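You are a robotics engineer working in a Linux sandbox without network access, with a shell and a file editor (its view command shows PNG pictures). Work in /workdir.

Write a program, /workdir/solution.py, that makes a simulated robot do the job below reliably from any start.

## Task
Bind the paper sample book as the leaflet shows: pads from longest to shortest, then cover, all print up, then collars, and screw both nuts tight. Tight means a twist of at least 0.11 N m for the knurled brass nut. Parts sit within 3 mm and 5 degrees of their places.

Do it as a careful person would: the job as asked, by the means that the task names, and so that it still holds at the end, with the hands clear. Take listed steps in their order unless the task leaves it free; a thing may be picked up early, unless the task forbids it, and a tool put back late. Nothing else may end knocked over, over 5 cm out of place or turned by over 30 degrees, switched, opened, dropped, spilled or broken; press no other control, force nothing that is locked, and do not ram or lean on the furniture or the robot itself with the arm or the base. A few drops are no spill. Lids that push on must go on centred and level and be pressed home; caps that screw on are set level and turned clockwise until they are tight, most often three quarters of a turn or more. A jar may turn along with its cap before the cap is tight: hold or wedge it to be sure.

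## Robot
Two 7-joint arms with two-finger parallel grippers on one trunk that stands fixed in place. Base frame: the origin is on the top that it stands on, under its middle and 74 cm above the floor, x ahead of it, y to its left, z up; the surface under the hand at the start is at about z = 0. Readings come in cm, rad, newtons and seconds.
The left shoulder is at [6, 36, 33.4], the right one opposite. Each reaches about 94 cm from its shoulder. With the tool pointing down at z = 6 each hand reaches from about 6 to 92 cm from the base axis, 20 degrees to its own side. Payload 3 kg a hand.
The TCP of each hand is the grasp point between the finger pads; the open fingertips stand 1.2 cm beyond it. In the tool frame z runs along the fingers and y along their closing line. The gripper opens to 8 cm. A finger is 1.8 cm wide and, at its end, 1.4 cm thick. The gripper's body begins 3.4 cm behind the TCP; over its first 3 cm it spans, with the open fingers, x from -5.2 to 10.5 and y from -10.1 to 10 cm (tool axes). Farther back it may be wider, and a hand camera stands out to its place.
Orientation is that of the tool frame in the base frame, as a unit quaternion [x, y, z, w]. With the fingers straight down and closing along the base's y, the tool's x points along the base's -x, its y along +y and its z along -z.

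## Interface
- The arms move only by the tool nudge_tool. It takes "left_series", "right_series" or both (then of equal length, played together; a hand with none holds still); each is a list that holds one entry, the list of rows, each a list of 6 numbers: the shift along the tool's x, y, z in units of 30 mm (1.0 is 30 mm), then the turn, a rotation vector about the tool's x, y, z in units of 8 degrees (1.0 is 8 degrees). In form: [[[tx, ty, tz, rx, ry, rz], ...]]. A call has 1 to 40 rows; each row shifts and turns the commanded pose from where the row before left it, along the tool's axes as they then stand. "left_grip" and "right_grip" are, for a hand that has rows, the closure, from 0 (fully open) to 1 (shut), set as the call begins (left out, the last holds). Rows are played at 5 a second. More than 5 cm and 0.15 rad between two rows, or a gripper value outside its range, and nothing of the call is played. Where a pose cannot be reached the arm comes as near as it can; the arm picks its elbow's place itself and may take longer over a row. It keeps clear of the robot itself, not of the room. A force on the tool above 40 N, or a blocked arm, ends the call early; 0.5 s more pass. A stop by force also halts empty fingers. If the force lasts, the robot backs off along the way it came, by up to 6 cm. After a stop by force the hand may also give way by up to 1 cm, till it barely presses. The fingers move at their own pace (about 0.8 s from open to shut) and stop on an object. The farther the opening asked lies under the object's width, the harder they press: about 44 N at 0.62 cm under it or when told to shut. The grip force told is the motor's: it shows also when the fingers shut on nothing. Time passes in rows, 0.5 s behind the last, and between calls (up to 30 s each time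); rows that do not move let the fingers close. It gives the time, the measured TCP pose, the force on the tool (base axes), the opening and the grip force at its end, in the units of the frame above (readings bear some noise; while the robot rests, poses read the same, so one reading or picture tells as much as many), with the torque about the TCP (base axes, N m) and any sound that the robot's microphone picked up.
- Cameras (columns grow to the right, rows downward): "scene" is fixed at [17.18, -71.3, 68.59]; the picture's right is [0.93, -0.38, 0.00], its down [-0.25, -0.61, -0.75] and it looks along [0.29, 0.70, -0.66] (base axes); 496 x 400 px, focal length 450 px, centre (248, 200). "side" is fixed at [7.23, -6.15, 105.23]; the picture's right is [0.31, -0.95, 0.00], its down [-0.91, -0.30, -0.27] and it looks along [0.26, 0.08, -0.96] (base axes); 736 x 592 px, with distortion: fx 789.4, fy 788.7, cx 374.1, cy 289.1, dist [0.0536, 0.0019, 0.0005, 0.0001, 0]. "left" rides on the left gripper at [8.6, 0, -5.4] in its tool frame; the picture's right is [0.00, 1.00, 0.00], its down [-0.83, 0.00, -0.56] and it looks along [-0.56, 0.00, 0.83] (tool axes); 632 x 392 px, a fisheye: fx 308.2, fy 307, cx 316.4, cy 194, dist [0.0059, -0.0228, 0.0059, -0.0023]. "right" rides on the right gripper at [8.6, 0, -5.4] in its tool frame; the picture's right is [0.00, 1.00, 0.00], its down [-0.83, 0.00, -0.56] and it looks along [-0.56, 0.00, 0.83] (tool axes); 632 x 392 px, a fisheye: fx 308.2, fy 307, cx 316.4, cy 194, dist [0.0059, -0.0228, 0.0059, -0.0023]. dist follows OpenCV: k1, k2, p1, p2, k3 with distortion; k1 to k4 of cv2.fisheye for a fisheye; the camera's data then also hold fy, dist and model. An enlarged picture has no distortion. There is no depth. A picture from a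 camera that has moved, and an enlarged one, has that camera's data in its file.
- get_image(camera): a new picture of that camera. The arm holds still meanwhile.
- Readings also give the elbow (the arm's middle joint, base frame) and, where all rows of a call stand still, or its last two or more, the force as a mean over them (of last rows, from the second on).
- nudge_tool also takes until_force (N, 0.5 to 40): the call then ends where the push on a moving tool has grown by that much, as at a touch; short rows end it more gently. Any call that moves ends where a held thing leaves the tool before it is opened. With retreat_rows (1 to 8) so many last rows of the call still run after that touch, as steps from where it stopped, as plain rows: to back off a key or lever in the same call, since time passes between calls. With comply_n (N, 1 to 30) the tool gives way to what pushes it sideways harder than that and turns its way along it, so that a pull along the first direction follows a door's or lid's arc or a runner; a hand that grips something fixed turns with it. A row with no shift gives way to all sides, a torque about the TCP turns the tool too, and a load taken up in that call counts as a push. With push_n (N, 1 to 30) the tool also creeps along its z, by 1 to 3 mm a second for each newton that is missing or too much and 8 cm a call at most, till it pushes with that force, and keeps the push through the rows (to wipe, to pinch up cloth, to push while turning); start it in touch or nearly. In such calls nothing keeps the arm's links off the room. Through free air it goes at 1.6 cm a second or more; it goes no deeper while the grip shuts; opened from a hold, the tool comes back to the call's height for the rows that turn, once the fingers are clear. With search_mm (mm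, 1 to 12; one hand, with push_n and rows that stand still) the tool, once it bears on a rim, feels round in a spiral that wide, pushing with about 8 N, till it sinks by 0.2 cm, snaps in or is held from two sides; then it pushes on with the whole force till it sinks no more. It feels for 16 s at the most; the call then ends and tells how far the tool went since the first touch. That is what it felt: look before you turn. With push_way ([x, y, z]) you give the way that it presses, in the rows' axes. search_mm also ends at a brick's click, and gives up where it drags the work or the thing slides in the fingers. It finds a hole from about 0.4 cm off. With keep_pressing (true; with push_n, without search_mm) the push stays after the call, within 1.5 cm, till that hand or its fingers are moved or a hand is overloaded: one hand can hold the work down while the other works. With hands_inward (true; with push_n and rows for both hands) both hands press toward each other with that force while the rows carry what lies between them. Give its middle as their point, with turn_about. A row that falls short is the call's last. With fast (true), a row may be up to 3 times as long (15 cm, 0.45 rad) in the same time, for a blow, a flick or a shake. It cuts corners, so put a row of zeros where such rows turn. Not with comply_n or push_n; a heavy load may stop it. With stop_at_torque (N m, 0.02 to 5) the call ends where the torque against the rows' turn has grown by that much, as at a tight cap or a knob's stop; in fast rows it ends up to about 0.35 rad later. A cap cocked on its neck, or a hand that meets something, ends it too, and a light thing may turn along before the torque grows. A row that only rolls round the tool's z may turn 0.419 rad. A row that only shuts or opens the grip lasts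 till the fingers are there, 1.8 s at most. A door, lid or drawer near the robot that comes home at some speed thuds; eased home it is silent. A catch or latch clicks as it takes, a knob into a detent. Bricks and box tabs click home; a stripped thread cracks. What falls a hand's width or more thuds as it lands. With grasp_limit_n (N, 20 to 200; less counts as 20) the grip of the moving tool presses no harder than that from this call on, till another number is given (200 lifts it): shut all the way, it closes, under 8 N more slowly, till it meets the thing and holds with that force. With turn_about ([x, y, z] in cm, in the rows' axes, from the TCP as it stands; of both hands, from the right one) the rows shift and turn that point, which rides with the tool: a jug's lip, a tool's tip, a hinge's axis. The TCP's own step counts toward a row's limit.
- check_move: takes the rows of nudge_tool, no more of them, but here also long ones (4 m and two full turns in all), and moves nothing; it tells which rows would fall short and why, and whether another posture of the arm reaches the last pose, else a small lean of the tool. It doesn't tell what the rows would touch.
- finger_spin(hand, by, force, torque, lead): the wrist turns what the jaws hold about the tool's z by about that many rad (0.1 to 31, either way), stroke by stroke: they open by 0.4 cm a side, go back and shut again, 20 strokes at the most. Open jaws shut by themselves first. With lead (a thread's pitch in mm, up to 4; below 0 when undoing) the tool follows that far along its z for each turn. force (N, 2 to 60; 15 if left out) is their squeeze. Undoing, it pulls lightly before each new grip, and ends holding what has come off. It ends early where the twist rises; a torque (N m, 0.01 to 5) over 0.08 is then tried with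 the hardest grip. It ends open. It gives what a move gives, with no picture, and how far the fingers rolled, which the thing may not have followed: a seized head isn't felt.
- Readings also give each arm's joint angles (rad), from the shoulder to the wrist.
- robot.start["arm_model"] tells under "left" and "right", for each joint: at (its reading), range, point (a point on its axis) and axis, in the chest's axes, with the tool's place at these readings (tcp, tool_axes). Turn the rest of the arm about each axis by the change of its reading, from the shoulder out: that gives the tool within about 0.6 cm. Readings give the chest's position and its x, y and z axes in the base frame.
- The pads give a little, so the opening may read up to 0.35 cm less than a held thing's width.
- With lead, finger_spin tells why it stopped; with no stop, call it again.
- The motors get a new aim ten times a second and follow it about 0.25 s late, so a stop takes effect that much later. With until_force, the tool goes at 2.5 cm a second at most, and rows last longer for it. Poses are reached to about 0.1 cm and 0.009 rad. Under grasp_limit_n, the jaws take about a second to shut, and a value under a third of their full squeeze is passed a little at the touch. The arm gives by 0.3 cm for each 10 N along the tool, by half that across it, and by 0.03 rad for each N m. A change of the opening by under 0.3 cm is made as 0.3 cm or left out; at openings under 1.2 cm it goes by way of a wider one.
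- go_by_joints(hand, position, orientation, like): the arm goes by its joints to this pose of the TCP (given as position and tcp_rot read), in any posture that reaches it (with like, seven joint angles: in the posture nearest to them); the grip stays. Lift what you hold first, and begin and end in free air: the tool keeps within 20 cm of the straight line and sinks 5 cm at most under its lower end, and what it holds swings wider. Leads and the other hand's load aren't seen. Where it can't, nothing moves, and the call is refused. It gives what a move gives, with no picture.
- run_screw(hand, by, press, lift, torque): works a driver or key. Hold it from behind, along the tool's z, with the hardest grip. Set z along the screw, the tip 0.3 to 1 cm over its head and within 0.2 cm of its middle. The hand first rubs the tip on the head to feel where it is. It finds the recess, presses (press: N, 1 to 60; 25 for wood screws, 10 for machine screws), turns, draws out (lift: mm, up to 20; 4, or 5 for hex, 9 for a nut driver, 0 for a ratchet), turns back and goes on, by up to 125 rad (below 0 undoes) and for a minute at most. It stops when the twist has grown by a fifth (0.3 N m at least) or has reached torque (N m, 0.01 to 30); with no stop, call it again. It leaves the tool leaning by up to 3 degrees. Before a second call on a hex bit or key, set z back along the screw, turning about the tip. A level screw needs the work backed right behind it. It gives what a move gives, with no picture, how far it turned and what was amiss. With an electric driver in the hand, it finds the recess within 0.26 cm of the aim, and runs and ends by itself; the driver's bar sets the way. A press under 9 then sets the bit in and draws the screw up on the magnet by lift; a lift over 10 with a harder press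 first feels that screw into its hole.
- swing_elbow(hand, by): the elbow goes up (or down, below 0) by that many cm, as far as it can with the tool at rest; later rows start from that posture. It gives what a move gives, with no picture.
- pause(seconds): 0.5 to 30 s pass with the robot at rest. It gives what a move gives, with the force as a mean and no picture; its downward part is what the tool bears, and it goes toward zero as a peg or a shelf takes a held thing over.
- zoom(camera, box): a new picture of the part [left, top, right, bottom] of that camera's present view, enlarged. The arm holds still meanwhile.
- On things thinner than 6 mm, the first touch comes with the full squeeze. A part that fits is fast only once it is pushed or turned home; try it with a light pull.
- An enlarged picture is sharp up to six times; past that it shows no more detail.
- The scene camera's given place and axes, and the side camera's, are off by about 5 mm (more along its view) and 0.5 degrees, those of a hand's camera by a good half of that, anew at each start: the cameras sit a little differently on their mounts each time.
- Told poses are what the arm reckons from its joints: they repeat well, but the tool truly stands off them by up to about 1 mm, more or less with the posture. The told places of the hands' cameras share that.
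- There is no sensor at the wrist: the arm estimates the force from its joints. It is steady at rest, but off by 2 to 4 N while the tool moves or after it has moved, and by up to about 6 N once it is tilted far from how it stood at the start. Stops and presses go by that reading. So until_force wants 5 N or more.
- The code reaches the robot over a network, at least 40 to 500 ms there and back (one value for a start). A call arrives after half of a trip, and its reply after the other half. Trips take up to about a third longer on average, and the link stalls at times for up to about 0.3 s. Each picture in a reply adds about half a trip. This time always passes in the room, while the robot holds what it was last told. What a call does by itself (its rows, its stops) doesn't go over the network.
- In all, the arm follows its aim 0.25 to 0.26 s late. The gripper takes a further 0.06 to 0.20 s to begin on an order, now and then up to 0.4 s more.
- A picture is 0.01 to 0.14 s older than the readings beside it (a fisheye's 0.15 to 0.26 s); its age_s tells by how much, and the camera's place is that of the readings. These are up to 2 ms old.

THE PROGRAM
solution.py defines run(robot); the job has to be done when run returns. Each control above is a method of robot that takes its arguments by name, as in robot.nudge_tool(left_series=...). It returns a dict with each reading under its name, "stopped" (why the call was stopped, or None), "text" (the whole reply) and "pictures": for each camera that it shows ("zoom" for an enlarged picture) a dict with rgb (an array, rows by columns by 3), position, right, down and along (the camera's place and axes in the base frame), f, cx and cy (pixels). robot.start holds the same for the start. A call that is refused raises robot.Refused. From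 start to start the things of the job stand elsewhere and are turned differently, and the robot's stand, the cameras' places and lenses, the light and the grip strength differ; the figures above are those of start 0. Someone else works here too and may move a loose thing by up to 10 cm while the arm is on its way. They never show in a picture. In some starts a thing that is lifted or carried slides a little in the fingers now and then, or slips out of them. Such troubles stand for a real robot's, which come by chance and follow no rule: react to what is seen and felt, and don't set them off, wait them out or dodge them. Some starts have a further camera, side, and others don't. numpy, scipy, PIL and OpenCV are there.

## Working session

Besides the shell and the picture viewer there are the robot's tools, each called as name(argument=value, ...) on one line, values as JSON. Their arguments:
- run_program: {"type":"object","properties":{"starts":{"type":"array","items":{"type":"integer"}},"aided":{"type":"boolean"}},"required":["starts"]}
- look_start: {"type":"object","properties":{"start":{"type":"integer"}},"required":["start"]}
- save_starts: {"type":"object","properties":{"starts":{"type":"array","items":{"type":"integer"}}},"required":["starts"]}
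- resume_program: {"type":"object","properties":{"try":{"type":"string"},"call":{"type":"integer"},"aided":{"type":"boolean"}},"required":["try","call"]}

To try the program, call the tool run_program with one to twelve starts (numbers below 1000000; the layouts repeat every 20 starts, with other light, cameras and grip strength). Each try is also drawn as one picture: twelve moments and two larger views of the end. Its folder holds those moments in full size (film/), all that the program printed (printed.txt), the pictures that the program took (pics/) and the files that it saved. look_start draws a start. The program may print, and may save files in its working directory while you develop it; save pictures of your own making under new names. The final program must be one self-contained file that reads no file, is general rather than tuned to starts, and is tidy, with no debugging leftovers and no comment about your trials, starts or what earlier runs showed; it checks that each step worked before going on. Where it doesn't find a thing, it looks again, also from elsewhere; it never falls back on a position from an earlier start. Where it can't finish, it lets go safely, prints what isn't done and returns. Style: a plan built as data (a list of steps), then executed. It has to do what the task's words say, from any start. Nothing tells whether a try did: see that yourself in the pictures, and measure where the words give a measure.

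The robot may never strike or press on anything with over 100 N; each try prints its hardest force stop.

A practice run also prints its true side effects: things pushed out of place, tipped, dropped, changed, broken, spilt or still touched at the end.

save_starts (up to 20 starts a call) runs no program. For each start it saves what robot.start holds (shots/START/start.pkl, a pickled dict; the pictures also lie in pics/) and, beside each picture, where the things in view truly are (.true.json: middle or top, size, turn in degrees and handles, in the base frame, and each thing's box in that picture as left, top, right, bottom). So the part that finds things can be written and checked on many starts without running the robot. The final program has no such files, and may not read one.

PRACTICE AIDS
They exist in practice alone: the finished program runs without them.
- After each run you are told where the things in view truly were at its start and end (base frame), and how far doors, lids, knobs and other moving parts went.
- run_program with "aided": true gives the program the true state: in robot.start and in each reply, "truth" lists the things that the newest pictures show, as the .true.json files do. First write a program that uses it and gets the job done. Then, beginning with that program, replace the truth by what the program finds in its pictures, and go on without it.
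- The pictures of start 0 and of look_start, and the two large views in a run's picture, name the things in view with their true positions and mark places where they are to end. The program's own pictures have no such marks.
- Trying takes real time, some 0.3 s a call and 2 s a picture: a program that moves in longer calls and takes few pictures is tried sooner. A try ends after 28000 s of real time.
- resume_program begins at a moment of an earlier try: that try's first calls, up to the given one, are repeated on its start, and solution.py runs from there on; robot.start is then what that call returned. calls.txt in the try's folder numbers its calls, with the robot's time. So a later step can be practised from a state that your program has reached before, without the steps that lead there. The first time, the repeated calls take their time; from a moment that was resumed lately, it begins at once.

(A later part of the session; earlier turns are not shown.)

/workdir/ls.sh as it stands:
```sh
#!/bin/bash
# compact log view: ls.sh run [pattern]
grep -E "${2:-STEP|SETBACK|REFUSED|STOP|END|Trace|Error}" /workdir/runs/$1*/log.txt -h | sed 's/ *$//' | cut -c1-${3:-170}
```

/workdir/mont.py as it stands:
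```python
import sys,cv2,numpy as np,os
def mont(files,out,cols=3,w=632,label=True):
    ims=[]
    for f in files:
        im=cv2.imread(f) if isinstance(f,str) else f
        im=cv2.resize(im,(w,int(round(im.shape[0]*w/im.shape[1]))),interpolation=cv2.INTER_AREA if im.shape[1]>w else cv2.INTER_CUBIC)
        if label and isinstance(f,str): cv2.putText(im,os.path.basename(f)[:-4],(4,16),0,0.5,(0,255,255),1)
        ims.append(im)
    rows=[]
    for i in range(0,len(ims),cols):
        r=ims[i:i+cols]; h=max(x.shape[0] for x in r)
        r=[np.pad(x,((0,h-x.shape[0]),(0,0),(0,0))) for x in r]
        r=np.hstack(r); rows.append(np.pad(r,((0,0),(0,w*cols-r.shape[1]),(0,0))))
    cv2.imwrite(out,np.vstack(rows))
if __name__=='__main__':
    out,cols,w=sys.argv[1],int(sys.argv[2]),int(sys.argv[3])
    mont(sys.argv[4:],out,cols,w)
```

```bash
cd /workdir; awk '/STEP 10/{f=1} f' runs/035_start64/log.txt | cut -c1-200 | head -90; ./ls.sh 035 "END" 
```

```text
== STEP 10 put on the first collar calls 429 clock 600 real 765
  #431 l travel<survey<fetch t604.3 r767 [23.98 -0.03 30.02] y-0 p0 o1.46/0 F[1 1 -1] M[-0.09 0.30 -0.07]    [0.48 -0.49 0.60 2.57 0.33 1.01 0.84]
  fit122 match_posts<find_book<survey s0.77 [29.53 5.67 7.46] y91.4 T0.0 0.1s 
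  survey123 5.2s m[29.6 -3.1]90 p[36.8 -33.1]0 p[36.5 25.5]0 c[44.2 -3.0]90 l[60.4 -2.8]-90 book [29.40 5.69 7.46] 91.4
  #436 l travel<stand_over<examine t608.1 r771 [37.12 -5.13 7.28] y-0 p0 o1.46/0 F[-0 1 1] M[-0.08 0.07 0.03]    [0.40 0.44 0.47 2.32 -0.43 0.47 1.21]
  #441 l travel<stand_over<examine t610.5 r774 [40.05 -11.11 6.29] y-0 p0 o1.46/0 F[-0 2 -1] M[-0.26 0.06 -0.17]    [0.49 0.59 0.44 2.07 -0.44 0.57 1.23]
  boards [('[36.82 -33.08]', np.float64(0.4)), ('[36.51 25.47]', np.float64(0.2)), ('[43.96 -2.97]', np.float64(90.4))]
  fit124 examine<find_small_part<fetch s0.89 [39.21 -7.00 0.38] y-0.0 T0.4 0.1s vs steel collar [0.01 -0.00 -0.02] y12 T0
  share [('collar', 0.89, '[39.2 -7.0 0.4]')]
  fit125 refine<examine<find_small_part s0.89 [39.21 -7.00 0.38] y-0.0 T0.4 0.0s vs steel collar [0.01 -0.00 -0.02] y12 T0
  refined collar 0.88 [39.21 -7.00 0.40] y-0.0 T0.0
  grasp 0.2s left collar None
  grasp 7.5s left collar ('cost 1.10', '[-0.50 0.00 0.95]', 'pitch 0', '[0.00 0.00 -1.00]', np.float64(2.5))
  #447 l travel<pick_up<rearrange t618.3 r786 [38.60 -7.16 4.83] y-0 p0 o2.47/0 F[-0 -1 -1] M[0.26 -0.11 0.00]    [0.46 0.55 0.41 2.21 -0.47 0.47 1.24]
  fit126 last_look<pick_up<rearrange s0.98 [39.20 -6.99 0.40] y0.0 T0.0 0.1s vs steel collar [0.00 0.01 0.00] y12 T0
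  #449 l settle<pick_up<rearrange t620.1 r788 [38.50 -7.13 2.88] y-0 p0 o2.47/0 F[0 -0 0] M[0.08 0.23 -0.07]    
  #450 l settle<pick_up<rearrange t621.2 r788 [38.64 -7.08 2.88] y-0 p0 o2.47/0 F[-0 1 1] M[-0.15 0.12 0.08]    
  #451 l settle<pick_up<rearrange t622.4 r789 [38.71 -7.01 2.98] y-0 p0 o2.47/0 F[1 1 -1] M[-0.18 0.39 -0.04]    
  #452 l feel<pick_up<rearrange t625.9 r791 [38.71 -7.04 1.39] y-0 p0 o2.47/0 F[1 0 1] M[-0.06 0.22 0.06]    
  #453 l close<pick_up<rearrange t627.2 r792 [38.71 -7.04 1.40] y-0 p0 o1.39/24 F[1 -0 1] M[-0.07 0.22 0.06]    
  #454 l pick_up<rearrange<fetch t629.0 r794 [38.73 -7.00 4.89] y-0 p0 o1.39/23 F[0 1 -1] M[-0.29 0.30 -0.16]    
  fit127 check_load<rearrange<fetch s0.90 [39.23 -6.99 3.89] y-0.3 T0.3 0.1s vs steel collar [0.03 0.01 0.09] y13 T0
  hold [-0.51 0.01 0.99] mouth [-12.92 -9.52 -3.97]
  #458 l travel<put_down<rearrange t632.4 r798 [32.95 -25.89 5.82] y-0 p0 o1.39/23 F[0 1 -0] M[-0.03 0.13 -0.09]    [0.79 0.82 0.42 1.67 -0.44 0.75 1.41]
  #459 l put_down<rearrange<fetch t633.7 r799 [33.05 -25.91 3.54] y-0 p0 o1.39/22 F[0 0 -0] M[0.01 0.15 -0.03]    
  #460 l feel<put_down<rearrange t636.5 r802 [33.05 -26.01 2.81] y-0 p0 o1.39/23 F[-0 -0 -0] M[-0.10 -0.04 0.22] STOP stopped in row 10 (left hand): the force on the tool changed by as much as was ask
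  #461 l feel<put_down<rearrange t638.4 r804 [33.16 -25.89 2.79] y0 p0 o1.39/23 F[0 0 -0] M[0.00 -0.04 0.00] STOP stopped in row 5 (left hand): the force on the tool changed by as much as was asked; t
  #462 l feel<put_down<rearrange t639.8 r805 [32.98 -25.96 2.84] y-0 p0 o1.39/23 F[-0 2 0] M[-0.17 0.03 -0.05] STOP stopped in row 3 (left hand): the force on the tool changed by as much as was asked;
  #463 l open<put_down<rearrange t640.9 r807 [32.98 -25.96 2.84] y-0 p0 o2.78/0 F[0 2 -1] M[-0.20 0.13 -0.05]    
  #464 l put_down<rearrange<fetch t642.6 r808 [32.98 -25.95 6.31] y-0 p0 o2.78/0 F[-0 1 -1] M[0.05 0.07 -0.17]    
  #466 l travel<survey<fetch t645.8 r810 [23.92 -0.02 29.97] y-0 p-0 o1.49/0 F[-1 -1 -0] M[0.24 0.18 -0.09]    [0.58 -0.46 0.51 2.57 0.26 0.99 0.90]
  fit128 match_posts<find_book<survey s0.77 [29.51 5.67 7.46] y91.3 T0.0 0.1s 
  survey129 4.2s m[29.6 -3.1]90 p[36.8 -33.1]1 p[36.5 25.5]0 c[44.1 -3.0]90 l[60.3 -2.9]-90 book [29.40 5.69 7.46] 91.4
  #471 l travel<stand_over<examine t650.0 r815 [31.76 -23.80 8.25] y0 p-0 o1.49/0 F[1 1 -1] M[-0.02 0.04 -0.04]    [0.75 0.71 0.45 1.79 -0.45 0.74 1.44]
  #476 l travel<stand_over<examine t652.4 r817 [34.72 -29.75 7.33] y0 p-0 o1.49/0 F[0 2 -1] M[-0.15 0.40 -0.28]    [0.83 0.91 0.42 1.45 -0.44 0.87 1.39]
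  boards [('[36.75 -33.07]', np.float64(0.8)), ('[36.52 25.45]', np.float64(0.2)), ('[44.14 -3.03]', np.float64(90.3))]
  fit130 examine<find_small_part<fetch s0.96 [33.52 -25.99 1.19] y-0.0 T0.4 0.1s vs steel collar [0.02 0.01 -0.01] y15 T0
  share [('collar', 0.96, '[33.5 -26.0 1.2]')]
  fit131 refine<examine<find_small_part s0.96 [33.52 -25.99 1.19] y-0.0 T0.4 0.0s vs steel collar [0.02 0.01 -0.01] y15 T0
  refined collar 0.96 [33.52 -25.99 1.20] y-0.0 T0.0
  grasp 0.6s left collar ('cost 0.05', '[0.00 0.00 1.06]', 'pitch 0', '[0.00 0.00 -1.00]', np.float64(2.5))
  #482 l travel<pick_up<fetch t655.3 r821 [33.54 -25.92 5.78] y-10 p-0 o2.47/0 F[0 -0 -1] M[-0.05 0.23 -0.07]    [0.76 0.83 0.44 1.66 -0.48 0.76 1.26]
  fit132 last_look<pick_up<fetch s0.96 [33.50 -25.97 1.20] y0.0 T0.0 0.1s vs steel collar [-0.00 0.03 0.00] y15 T0
  #484 l settle<pick_up<fetch t657.0 r823 [33.51 -25.96 3.86] y-10 p-0 o2.47/0 F[-0 1 -0] M[-0.18 0.18 0.01]    
  #485 l feel<pick_up<fetch t660.2 r825 [33.49 -25.94 2.83] y-10 p-0 o2.47/0 F[0 0 1] M[0.07 0.28 -0.07] STOP stopped in row 12 (left hand): the force on the tool changed by as much as was asked; the 
  #486 l feel<pick_up<fetch t661.8 r827 [33.48 -25.95 2.83] y-10 p-0 o2.47/0 F[0 0 1] M[0.04 0.04 0.07] STOP stopped in row 4 (left hand): the force on the tool changed by as much as was asked; the c 
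!! SETBACK the fingers landed on something beside the collar
  #488 l clear_hands t665.5 r830 [33.57 -25.94 13.94] y-10 p0 o2.47/0 F[-0 0 -2] M[-0.01 0.27 0.05]    
  #490 l travel<survey<fetch t668.3 r831 [24.07 -0.10 30.12] y0 p-0 o1.49/0 F[0 -1 -2] M[0.31 0.00 0.05]    [0.53 -0.47 0.56 2.57 0.29 1.00 0.88]
  fit133 match_posts<find_book<survey s0.77 [29.50 5.65 7.46] y91.4 T0.0 0.1s 
  survey134 3.8s m[29.6 -3.1]90 p[36.8 -33.0]1 p[36.5 25.5]0 c[44.1 -3.0]90 l[60.3 -2.8]-90 book [29.40 5.69 7.46] 91.4
  #495 l travel<stand_over<examine t672.5 r835 [31.55 -23.94 8.11] y0 p0 o1.49/0 F[-1 1 -2] M[-0.14 0.00 0.01]    [0.72 0.73 0.49 1.78 -0.48 0.75 1.47]
  #500 l travel<stand_over<examine t674.9 r839 [34.50 -29.97 7.15] y0 p-0 o1.49/0 F[-1 2 -0] M[-0.26 0.03 -0.04]    [0.81 0.93 0.46 1.44 -0.47 0.89 1.41]
  boards [('[36.65 -33.04]', np.float64(0.9)), ('[36.47 25.46]', np.float64(0.2)), ('[44.11 -3.02]', np.float64(90.3))]
  fit135 examine<find_small_part<fetch s0.82 [33.54 -25.98 1.14] y-0.0 T0.9 0.1s vs steel collar [0.04 0.02 -0.06] y15 T0
  share [('collar', 0.82, '[33.5 -26.0 1.1]')]
  fit136 refine<examine<find_small_part s0.82 [33.54 -25.98 1.14] y-0.0 T0.9 0.0s vs steel collar [0.04 0.02 -0.06] y15 T0
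  refined collar 0.81 [33.54 -25.98 1.20] y-0.0 T0.0
  grasp 0.7s left collar ('cost 0.05', '[0.00 0.00 1.06]', 'pitch 0', '[0.00 0.00 -1.00]', np.float64(2.5))
  #506 l travel<pick_up<fetch t677.8 r842 [33.63 -25.94 5.78] y10 p0 o2.47/0 F[-0 -1 -1] M[-0.02 0.19 -0.05]    [0.76 0.84 0.45 1.65 -0.48 0.77 1.60]
  fit137 last_look<pick_up<fetch s0.97 [33.51 -25.98 1.20] y0.0 T0.0 0.1s vs steel collar [0.01 0.02 0.00] y15 T0
  #508 l settle<pick_up<fetch t679.5 r844 [33.54 -25.92 3.82] y10 p0 o2.47/0 F[1 -0 -0] M[0.01 0.17 0.06]    
  #509 l feel<pick_up<fetch t682.6 r846 [33.59 -26.04 2.84] y10 p0 o2.47/0 F[-0 0 1] M[-0.11 0.01 0.05] STOP stopped in row 12 (left hand): the force on the tool changed by as much as was asked; the  
  #510 l feel<pick_up<fetch t684.1 r848 [33.58 -26.03 2.83] y10 p0 o2.47/0 F[-1 0 1] M[-0.14 -0.06 0.12] STOP stopped in row 4 (left hand): the force on the tool changed by as much as was asked; the c
!! SETBACK the fingers landed on something beside the collar
  #512 l clear_hands t687.8 r851 [33.52 -26.01 14.01] y10 p0 o2.47/0 F[1 -0 -1] M[0.14 0.24 -0.14]    
  #514 l travel<survey<fetch t690.8 r853 [23.80 -0.00 29.96] y0 p-0 o1.49/0 F[0 0 -2] M[-0.03 0.17 -0.20]    [0.53 -0.48 0.57 2.57 0.29 1.00 0.88]
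  fit138 match_posts<find_book<survey s0.77 [29.56 5.67 7.46] y91.3 T0.0 0.1s 
  survey139 4.4s m[29.6 -3.0]90 p[36.8 -33.0]1 p[36.5 25.5]0 c[44.2 -3.0]90 l[60.4 -2.8]-90 book [29.40 5.69 7.46] 91.4
  #519 l travel<stand_over<examine t695.0 r858 [31.37 -23.91 8.18] y0 p-0 o1.49/0 F[0 0 -2] M[0.13 0.19 -0.13]    [0.71 0.73 0.50 1.79 -0.49 0.75 1.48]
  #524 l travel<stand_over<examine t697.4 r861 [34.46 -29.94 7.15] y0 p-0 o1.49/0 F[-1 2 -1] M[-0.07 -0.02 -0.01]    [0.81 0.93 0.46 1.44 -0.48 0.89 1.42]
  boards [('[36.67 -33.03]', np.float64(0.3)), ('[36.52 25.50]', np.float64(0.1)), ('[44.17 -2.99]', np.float64(90.2))]
  fit140 examine<find_small_part<fetch s0.76 [33.57 -25.96 1.13] y-0.0 T1.2 0.1s vs steel collar [0.07 0.04 -0.07] y15 T0
  share [('collar', 0.76, '[33.6 -26.0 1.1]')]
  fit141 refine<examine<find_small_part s0.76 [33.57 -25.96 1.13] y-0.0 T1.2 0.0s vs steel collar [0.07 0.04 -0.07] y15 T0
  refined collar 0.75 [33.57 -25.96 1.20] y-0.0 T0.0
  grasp 0.6s left collar ('cost 0.10', '[0.00 0.00 1.06]', 'pitch 0', '[0.00 0.00 -1.00]', np.float64(2.5))
  #530 l travel<pick_up<fetch t700.5 r865 [33.52 -25.91 5.75] y-20 p-0 o2.47/0 F[-1 0 0] M[-0.09 -0.01 0.07]    [0.70 0.86 0.52 1.65 -0.56 0.79 1.13]
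  fit142 last_look<pick_up<fetch s0.96 [33.50 -25.98 1.20] y0.0 T0.0 0.1s vs steel collar [-0.00 0.02 0.00] y15 T0
  #532 l settle<pick_up<fetch t702.2 r867 [33.42 -25.99 3.86] y-20 p-0 o2.47/0 F[1 0 0] M[-0.13 0.36 -0.01]    
  #533 l feel<pick_up<fetch t705.6 r870 [33.44 -26.00 2.82] y-20 p-0 o2.47/0 F[1 -1 1] M[0.17 0.26 -0.06] STOP stopped in row 13 (left hand): the force on the tool changed by as much as was asked; the
  #534 l feel<pick_up<fetch t707.1 r872 [33.43 -25.96 2.81] y-20 p-0 o2.47/0 F[1 -0 1] M[0.01 0.25 -0.17] STOP stopped in row 4 (left hand): the force on the tool changed by as much as was asked; the 
!! SETBACK the fingers landed on something beside the collar
  #536 l clear_hands t710.8 r874 [33.41 -25.98 13.98] y-20 p-0 o2.47/0 F[-0 1 -2] M[-0.28 0.10 -0.15]    
  #538 l travel<survey<fetch t713.8 r877 [23.99 -0.08 30.10] y0 p-0 o1.49/0 F[1 -1 -1] M[0.04 0.12 -0.03]    [0.47 -0.49 0.61 2.56 0.32 1.01 0.86]
  fit143 match_posts<find_book<survey s0.79 [29.47 5.69 7.46] y91.5 T0.0 0.1s 
  survey144 4.4s m[29.6 -3.1]90 p[36.9 -33.1]1 p[36.4 25.5]0 c[44.1 -3.0]90 l[60.3 -2.8]-90 book [29.40 5.69 7.46] 91.4
  #543 l travel<stand_over<examine t717.9 r881 [31.50 -23.98 8.17] y0 p-0 o1.49/0 F[-0 0 -1] M[-0.11 0.23 -0.07]    [0.68 0.75 0.54 1.78 -0.53 0.77 1.50]
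  #548 l travel<stand_over<examine t720.5 r884 [34.47 -29.97 7.16] y0 p-0 o1.49/0 F[0 1 0] M[-0.13 0.24 0.19]    [0.77 0.94 0.52 1.44 -0.54 0.91 1.45]
  boards [('[36.65 -32.83]', np.float64(1.1)), ('[36.39 25.48]', np.float64(0.3)), ('[44.12 -2.99]', np.float64(90.4))]
== END real 2850 rss 183 MB
== END real 2298 rss 183 MB
== END real 2922 rss 183 MB
== END real 2308 rss 183 MB
== END real 2485 rss 182 MB
== END real 2102 rss 187 MB
== END real 2150 rss 183 MB
== END real 951 rss 187 MB
```

View /workdir/runs/035_start52/film.png

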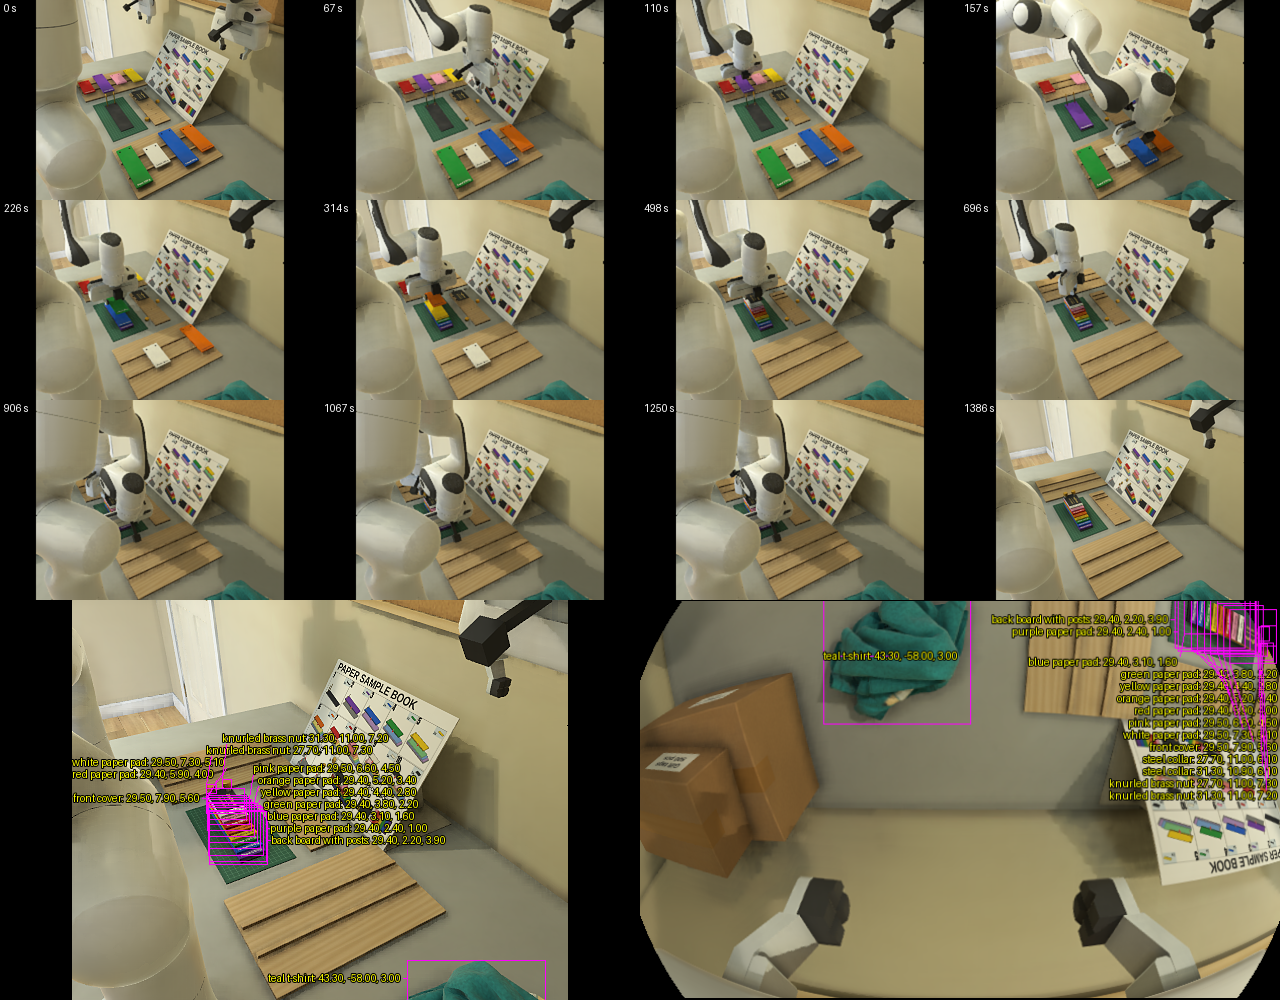

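```bash
cd /workdir && grep -hE "survey[0-9]|SETBACK|STEP" runs/035_start64/log.txt | cut -c1-130 | head -32; python3 mont.py /tmp/m.png 1 1264 runs/035_start64/dbg/123_survey.jpg; for s in 42 50 52 54 57 58 63; do echo $s; grep -hE "survey[0-9]" runs/035_start$s/log.txt | sed -E 's/.* m\[/m[/; s/ book.*//' | sed -n '1p;2p;8p;14p;$p'; done
```

```text
== STEP 0 find the parts calls 0 clock 0 real 0
  survey003 141.3s m[29.5 -2.9]90 p[36.5 -32.9]-0 p[36.3 26.2]0 c[44.5 -2.8]90 l[61.1 -3.8]-90 book [29.71 5.93 7.50] 91.8
  survey009 12.8s m[29.6 -3.1]90 p[36.8 -33.1]-0 p[36.6 25.6]-0 c[44.2 -3.0]90 l[60.4 -2.9]-90 book [29.51 5.80 7.50] 90.2
== STEP 1 put on the purple pad calls 48 clock 85 real 216
  survey011 6.9s m[29.6 -3.1]90 p[36.7 -33.1]0 p[36.5 25.4]0 c[44.1 -3.0]90 l[60.3 -2.8]-90 book [29.51 5.80 7.50] 90.2
== STEP 2 put on the blue pad calls 79 clock 143 real 263
  survey022 4.9s m[29.6 -3.1]90 p[36.7 -33.0]0 p[36.6 25.5]0 c[44.1 -3.0]90 l[60.3 -2.9]-90 book [29.51 5.80 7.44] 90.3
== STEP 3 put on the green pad calls 115 clock 194 real 309
  survey033 6.1s m[29.6 -3.1]90 p[36.7 -33.0]0 p[36.5 25.4]0 c[44.1 -3.0]90 l[60.3 -2.9]-90 book [29.50 5.80 7.47] 90.3
  survey040 9.1s m[29.6 -3.1]90 p[36.8 -33.0]1 p[36.5 25.5]0 c[44.1 -3.0]90 l[60.3 -2.8]-90 book [29.50 5.80 7.47] 90.3
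== STEP 4 put on the yellow pad calls 213 clock 287 real 399
  survey051 4.2s m[29.6 -3.1]90 p[36.8 -33.0]1 p[36.5 25.5]0 c[44.1 -3.0]90 l[60.3 -2.8]-90 book [29.49 5.73 7.52] 90.1
== STEP 5 put on the orange pad calls 242 clock 332 real 441
  survey062 4.2s m[29.6 -3.1]90 p[36.7 -33.0]0 p[36.4 25.4]0 c[44.1 -3.0]91 l[60.2 -2.8]-90 book [29.48 5.68 7.44] 90.0
!! SETBACK the orange pad hides the posts
  survey068 4.3s m[29.6 -3.1]90 p[36.9 -33.0]1 p[36.5 25.4]0 c[44.2 -3.0]90 l[60.4 -2.8]-90 book [29.48 5.68 7.44] 90.0
== STEP 6 put on the red pad calls 301 clock 411 real 510
  survey079 4.7s m[29.6 -3.1]90 p[36.8 -33.0]1 p[36.5 25.4]0 c[44.1 -3.0]90 l[60.3 -2.9]-90 book [29.45 5.60 7.48] 90.4
== STEP 7 put on the pink pad calls 333 clock 460 real 561
  survey090 4.5s m[29.6 -3.1]90 p[36.8 -33.1]1 p[36.5 25.5]0 c[44.2 -2.9]90 l[60.4 -2.8]-90 book [29.44 5.59 7.50] 90.6
== STEP 8 put on the white pad calls 365 clock 508 real 621
  survey101 4.5s m[29.6 -3.1]90 p[36.8 -33.0]0 p[36.5 25.5]0 c[44.1 -2.9]90 l[60.3 -2.8]-90 book [29.42 5.55 7.50] 90.7
== STEP 9 put on the cover calls 397 clock 554 real 687
  survey112 5.6s m[29.6 -3.1]90 p[36.9 -33.0]0 p[36.5 25.5]0 c[44.2 -2.9]91 l[60.4 -2.8]-90 book [29.41 5.65 7.44] 91.1
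== STEP 10 put on the first collar calls 429 clock 600 real 765
  survey123 5.2s m[29.6 -3.1]90 p[36.8 -33.1]0 p[36.5 25.5]0 c[44.2 -3.0]90 l[60.4 -2.8]-90 book [29.40 5.69 7.46] 91.4
  survey129 4.2s m[29.6 -3.1]90 p[36.8 -33.1]1 p[36.5 25.5]0 c[44.1 -3.0]90 l[60.3 -2.9]-90 book [29.40 5.69 7.46] 91.4
!! SETBACK the fingers landed on something beside the collar
  survey134 3.8s m[29.6 -3.1]90 p[36.8 -33.0]1 p[36.5 25.5]0 c[44.1 -3.0]90 l[60.3 -2.8]-90 book [29.40 5.69 7.46] 91.4
!! SETBACK the fingers landed on something beside the collar
  survey139 4.4s m[29.6 -3.0]90 p[36.8 -33.0]1 p[36.5 25.5]0 c[44.2 -3.0]90 l[60.4 -2.8]-90 book [29.40 5.69 7.46] 91.4
!! SETBACK the fingers landed on something beside the collar
42
m[29.6 2.0]90 p[36.7 -26.5]0 p[36.5 30.5]0 c[44.8 2.3]87 l[60.2 2.1]-90
m[29.4 2.0]90 p[36.6 -26.4]0 p[36.3 30.5]0 c[44.7 2.3]87 l[60.0 2.1]-90
m[29.4 2.0]90 p[36.6 -26.4]0 p[36.3 30.5]0 c[44.7 2.4]87 l[60.0 2.2]-90
m[29.4 1.9]90 p[36.6 -26.5]0 p[36.3 30.4]0 c[44.7 2.2]87 l[60.1 2.1]-90
m[29.4 2.0]90 p[36.6 -26.5]0 p[36.2 30.4]0 c[44.6 2.2]87 l[60.0 2.1]-90
50
m[29.6 1.9]90 p[36.5 30.5]0 p[36.6 -26.7]-0 c[44.2 1.9]90 l[60.5 1.5]-90
m[29.6 2.0]90 p[36.6 30.5]-0 p[36.5 -26.5]-0 c[44.1 2.0]90 l[60.3 1.9]-90
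m[29.6 1.9]90 p[36.6 30.4]0 p[36.7 -26.6]-0 c[44.1 2.0]90 l[60.3 1.8]-90
m[29.6 1.9]90 p[36.6 30.4]-0 p[36.7 -26.6]-0 c[44.1 1.9]90 l[60.3 1.8]-90
m[29.6 2.0]90 p[36.7 30.5]-0 p[36.7 -26.5]-0 c[44.2 1.9]90 l[60.4 1.8]-90
52
m[29.5 2.0]90 p[36.4 30.7]-0 p[36.7 -27.0]0 c[44.2 2.0]90 l[60.4 2.3]-90
m[29.4 1.9]90 p[36.3 30.3]-0 p[36.4 -26.6]0 c[43.8 2.0]90 l[59.9 1.9]-90
m[29.4 1.9]90 p[36.4 30.3]-0 p[36.4 -26.6]0 c[43.8 1.9]90 l[59.9 1.9]-90
m[29.4 1.9]90 p[36.4 30.4]-0 p[36.5 -26.5]0 c[43.9 1.9]90 l[60.0 2.0]-90
m[29.4 1.9]90 p[36.4 30.4]-0 p[36.5 -26.6]0 c[43.9 1.9]90 l[60.0 1.9]-90
54
m[29.8 2.3]90 p[36.1 30.3]-0 p[36.8 -26.1]0 c[44.0 2.3]90 l[59.9 2.1]-90
m[29.4 2.2]90 p[36.4 30.7]-0 p[36.6 -26.3]0 c[43.9 2.2]89 l[60.0 2.1]-91
m[29.4 2.2]90 p[36.2 30.7]-0 p[36.4 -26.3]0 c[43.8 2.2]90 l[59.9 2.1]-90
m[29.3 2.2]90 p[36.4 30.7]-0 p[36.3 -26.2]0 c[43.7 2.2]90 l[59.8 2.1]-90
m[29.4 2.2]90 p[36.4 30.7]-0 p[36.4 -26.2]0 c[43.8 2.2]90 l[59.9 2.2]-90
57
m[29.5 1.9]90 p[36.5 -26.5]0 p[35.8 30.1]-0 c[43.8 2.0]90 l[59.8 1.8]-90
m[29.3 1.9]90 p[36.4 -26.6]0 p[35.7 30.4]-0 c[43.7 2.0]90 l[59.8 1.9]-90
m[29.3 1.9]90 p[36.4 -26.6]0 p[36.3 30.4]-0 c[43.8 2.0]90 l[59.9 1.9]-90
m[29.4 1.8]90 p[36.4 -26.7]0 p[36.4 30.3]-0 c[43.8 1.8]90 l[59.9 1.8]-90
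m[29.4 1.9]90 p[36.3 -26.6]0 p[36.3 30.3]-0 c[43.7 1.8]90 l[59.9 1.8]-90
58
m[29.3 -3.4]90 p[36.4 -31.2]0 p[35.6 25.6]0 c[43.6 -3.3]90 l[59.7 -2.7]-90
m[29.4 -3.0]90 p[36.5 -30.9]0 p[35.7 26.0]0 c[43.8 -3.0]90 l[59.9 -2.3]-90
m[29.3 -3.1]90 p[36.4 -31.0]0 p[35.7 25.9]-0 c[43.7 -3.1]90 l[59.9 -2.4]-90
m[29.3 -3.0]90 p[36.4 -30.9]0 p[36.3 26.0]-0 c[43.7 -3.1]90 l[59.9 -2.4]-90
m[29.4 -3.1]90 p[36.5 -30.9]0 p[36.2 26.0]0 c[43.8 -3.1]90 l[60.0 -2.3]-90
63
m[29.2 2.1]90 p[36.2 -26.5]0 p[36.1 31.3]-0 c[43.8 2.1]90 l[60.1 2.0]-90
m[29.3 2.1]90 p[36.3 -26.4]0 p[36.3 31.0]-0 c[43.7 2.2]90 l[59.9 2.1]-90
m[29.3 2.1]90 p[36.3 -26.3]0 p[36.3 30.6]-0 c[43.7 2.2]90 l[59.8 2.1]-90
m[29.3 2.1]90 p[36.4 -26.4]0 p[36.3 30.6]-0 c[43.7 2.1]90 l[59.8 2.1]-90
m[29.3 2.2]90 p[36.4 -26.3]0 p[36.3 30.7]-0 c[43.7 2.2]90 l[59.8 2.2]-90
```

View /tmp/m.png

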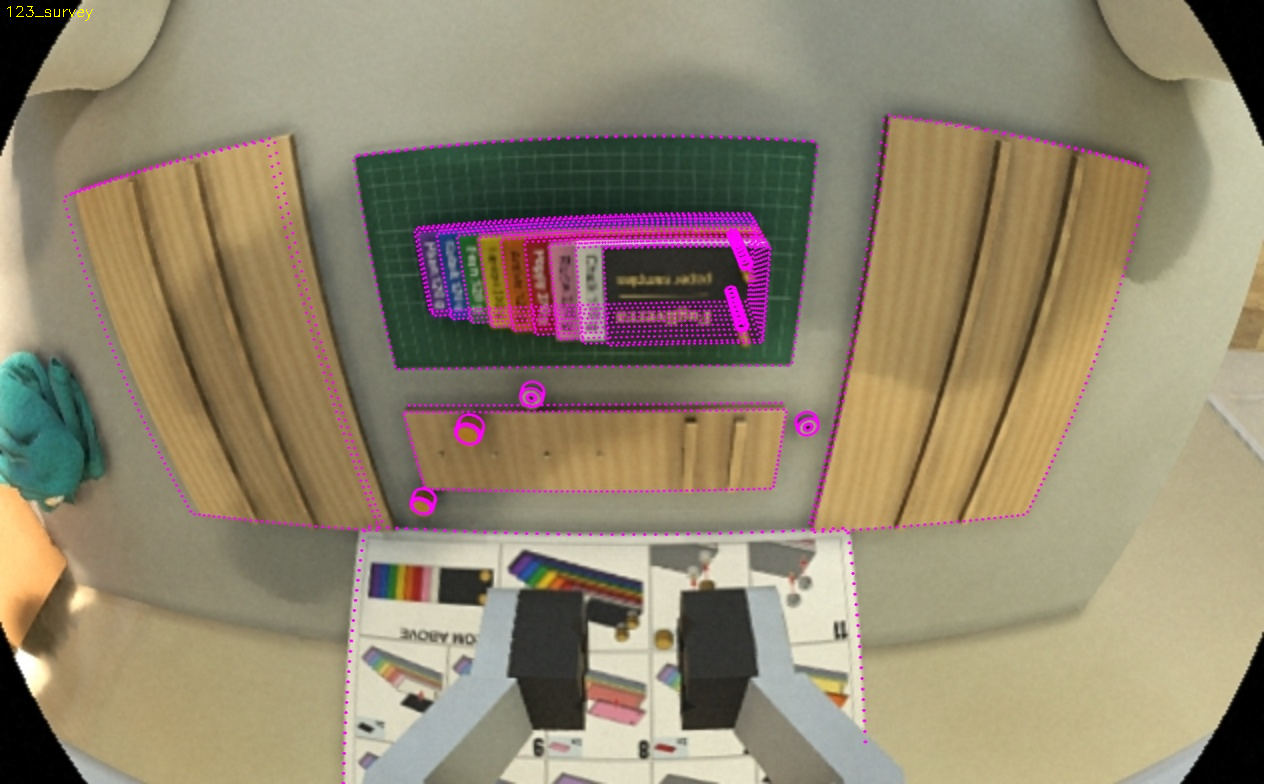

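```bash
cd /workdir && ls runs/035_start64/pics | head -12; ls runs/035_start64/pics | wc -l; cat runs/035_start64/pics/$(ls runs/035_start64/pics | grep json | sed -n 6p); echo; head -5 runs/035_start64/calls.txt | cut -c1-200; du -sh runs; grep -n "PAD_BOARD\|fittings" src/*.py
```

```text
000_left.json
000_left.png
000_right.json
000_right.png
000_scene.json
000_scene.png
000_side.json
000_side.png
006_left.json
006_left.png
007_zoom.json
007_zoom.png
322
{"position": [15.41, -0.13, 35.43], "right": [0.0003, 1.0, -0.0008], "down": [0.8267, 0.0002, 0.5626], "along": [0.5626, -0.0008, -0.8267], "f": 2023.7, "cx": -49.9, "cy": 603.8, "age_s": 0.23}
1 0.2 s check_move
2 2.6 s nudge_tool
3 2.8 s check_move
4 6.2 s nudge_tool
5 6.4 s get_image
4.5G	runs
src/c_things.py:29:PAD_BOARD = Slab(33, 22, BOARD_TOP)
src/c_things.py:44:    def __init__(self, name, shape, colour, height, fittings=()):
src/c_things.py:45:        self.name, self.shape, self.colour, self.height, self.fittings = name, shape, colour, height, fittings
src/c_things.py:94:            for x, y, a, b, top in self.fittings]
src/c_things.py:103:    return Thing("pad board", PAD_BOARD, WOOD, BOARD_TOP / 2, [(0, y, 16.5, 0.4, RAIL_TOP) for y in (-3.2, 3.2)])
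```

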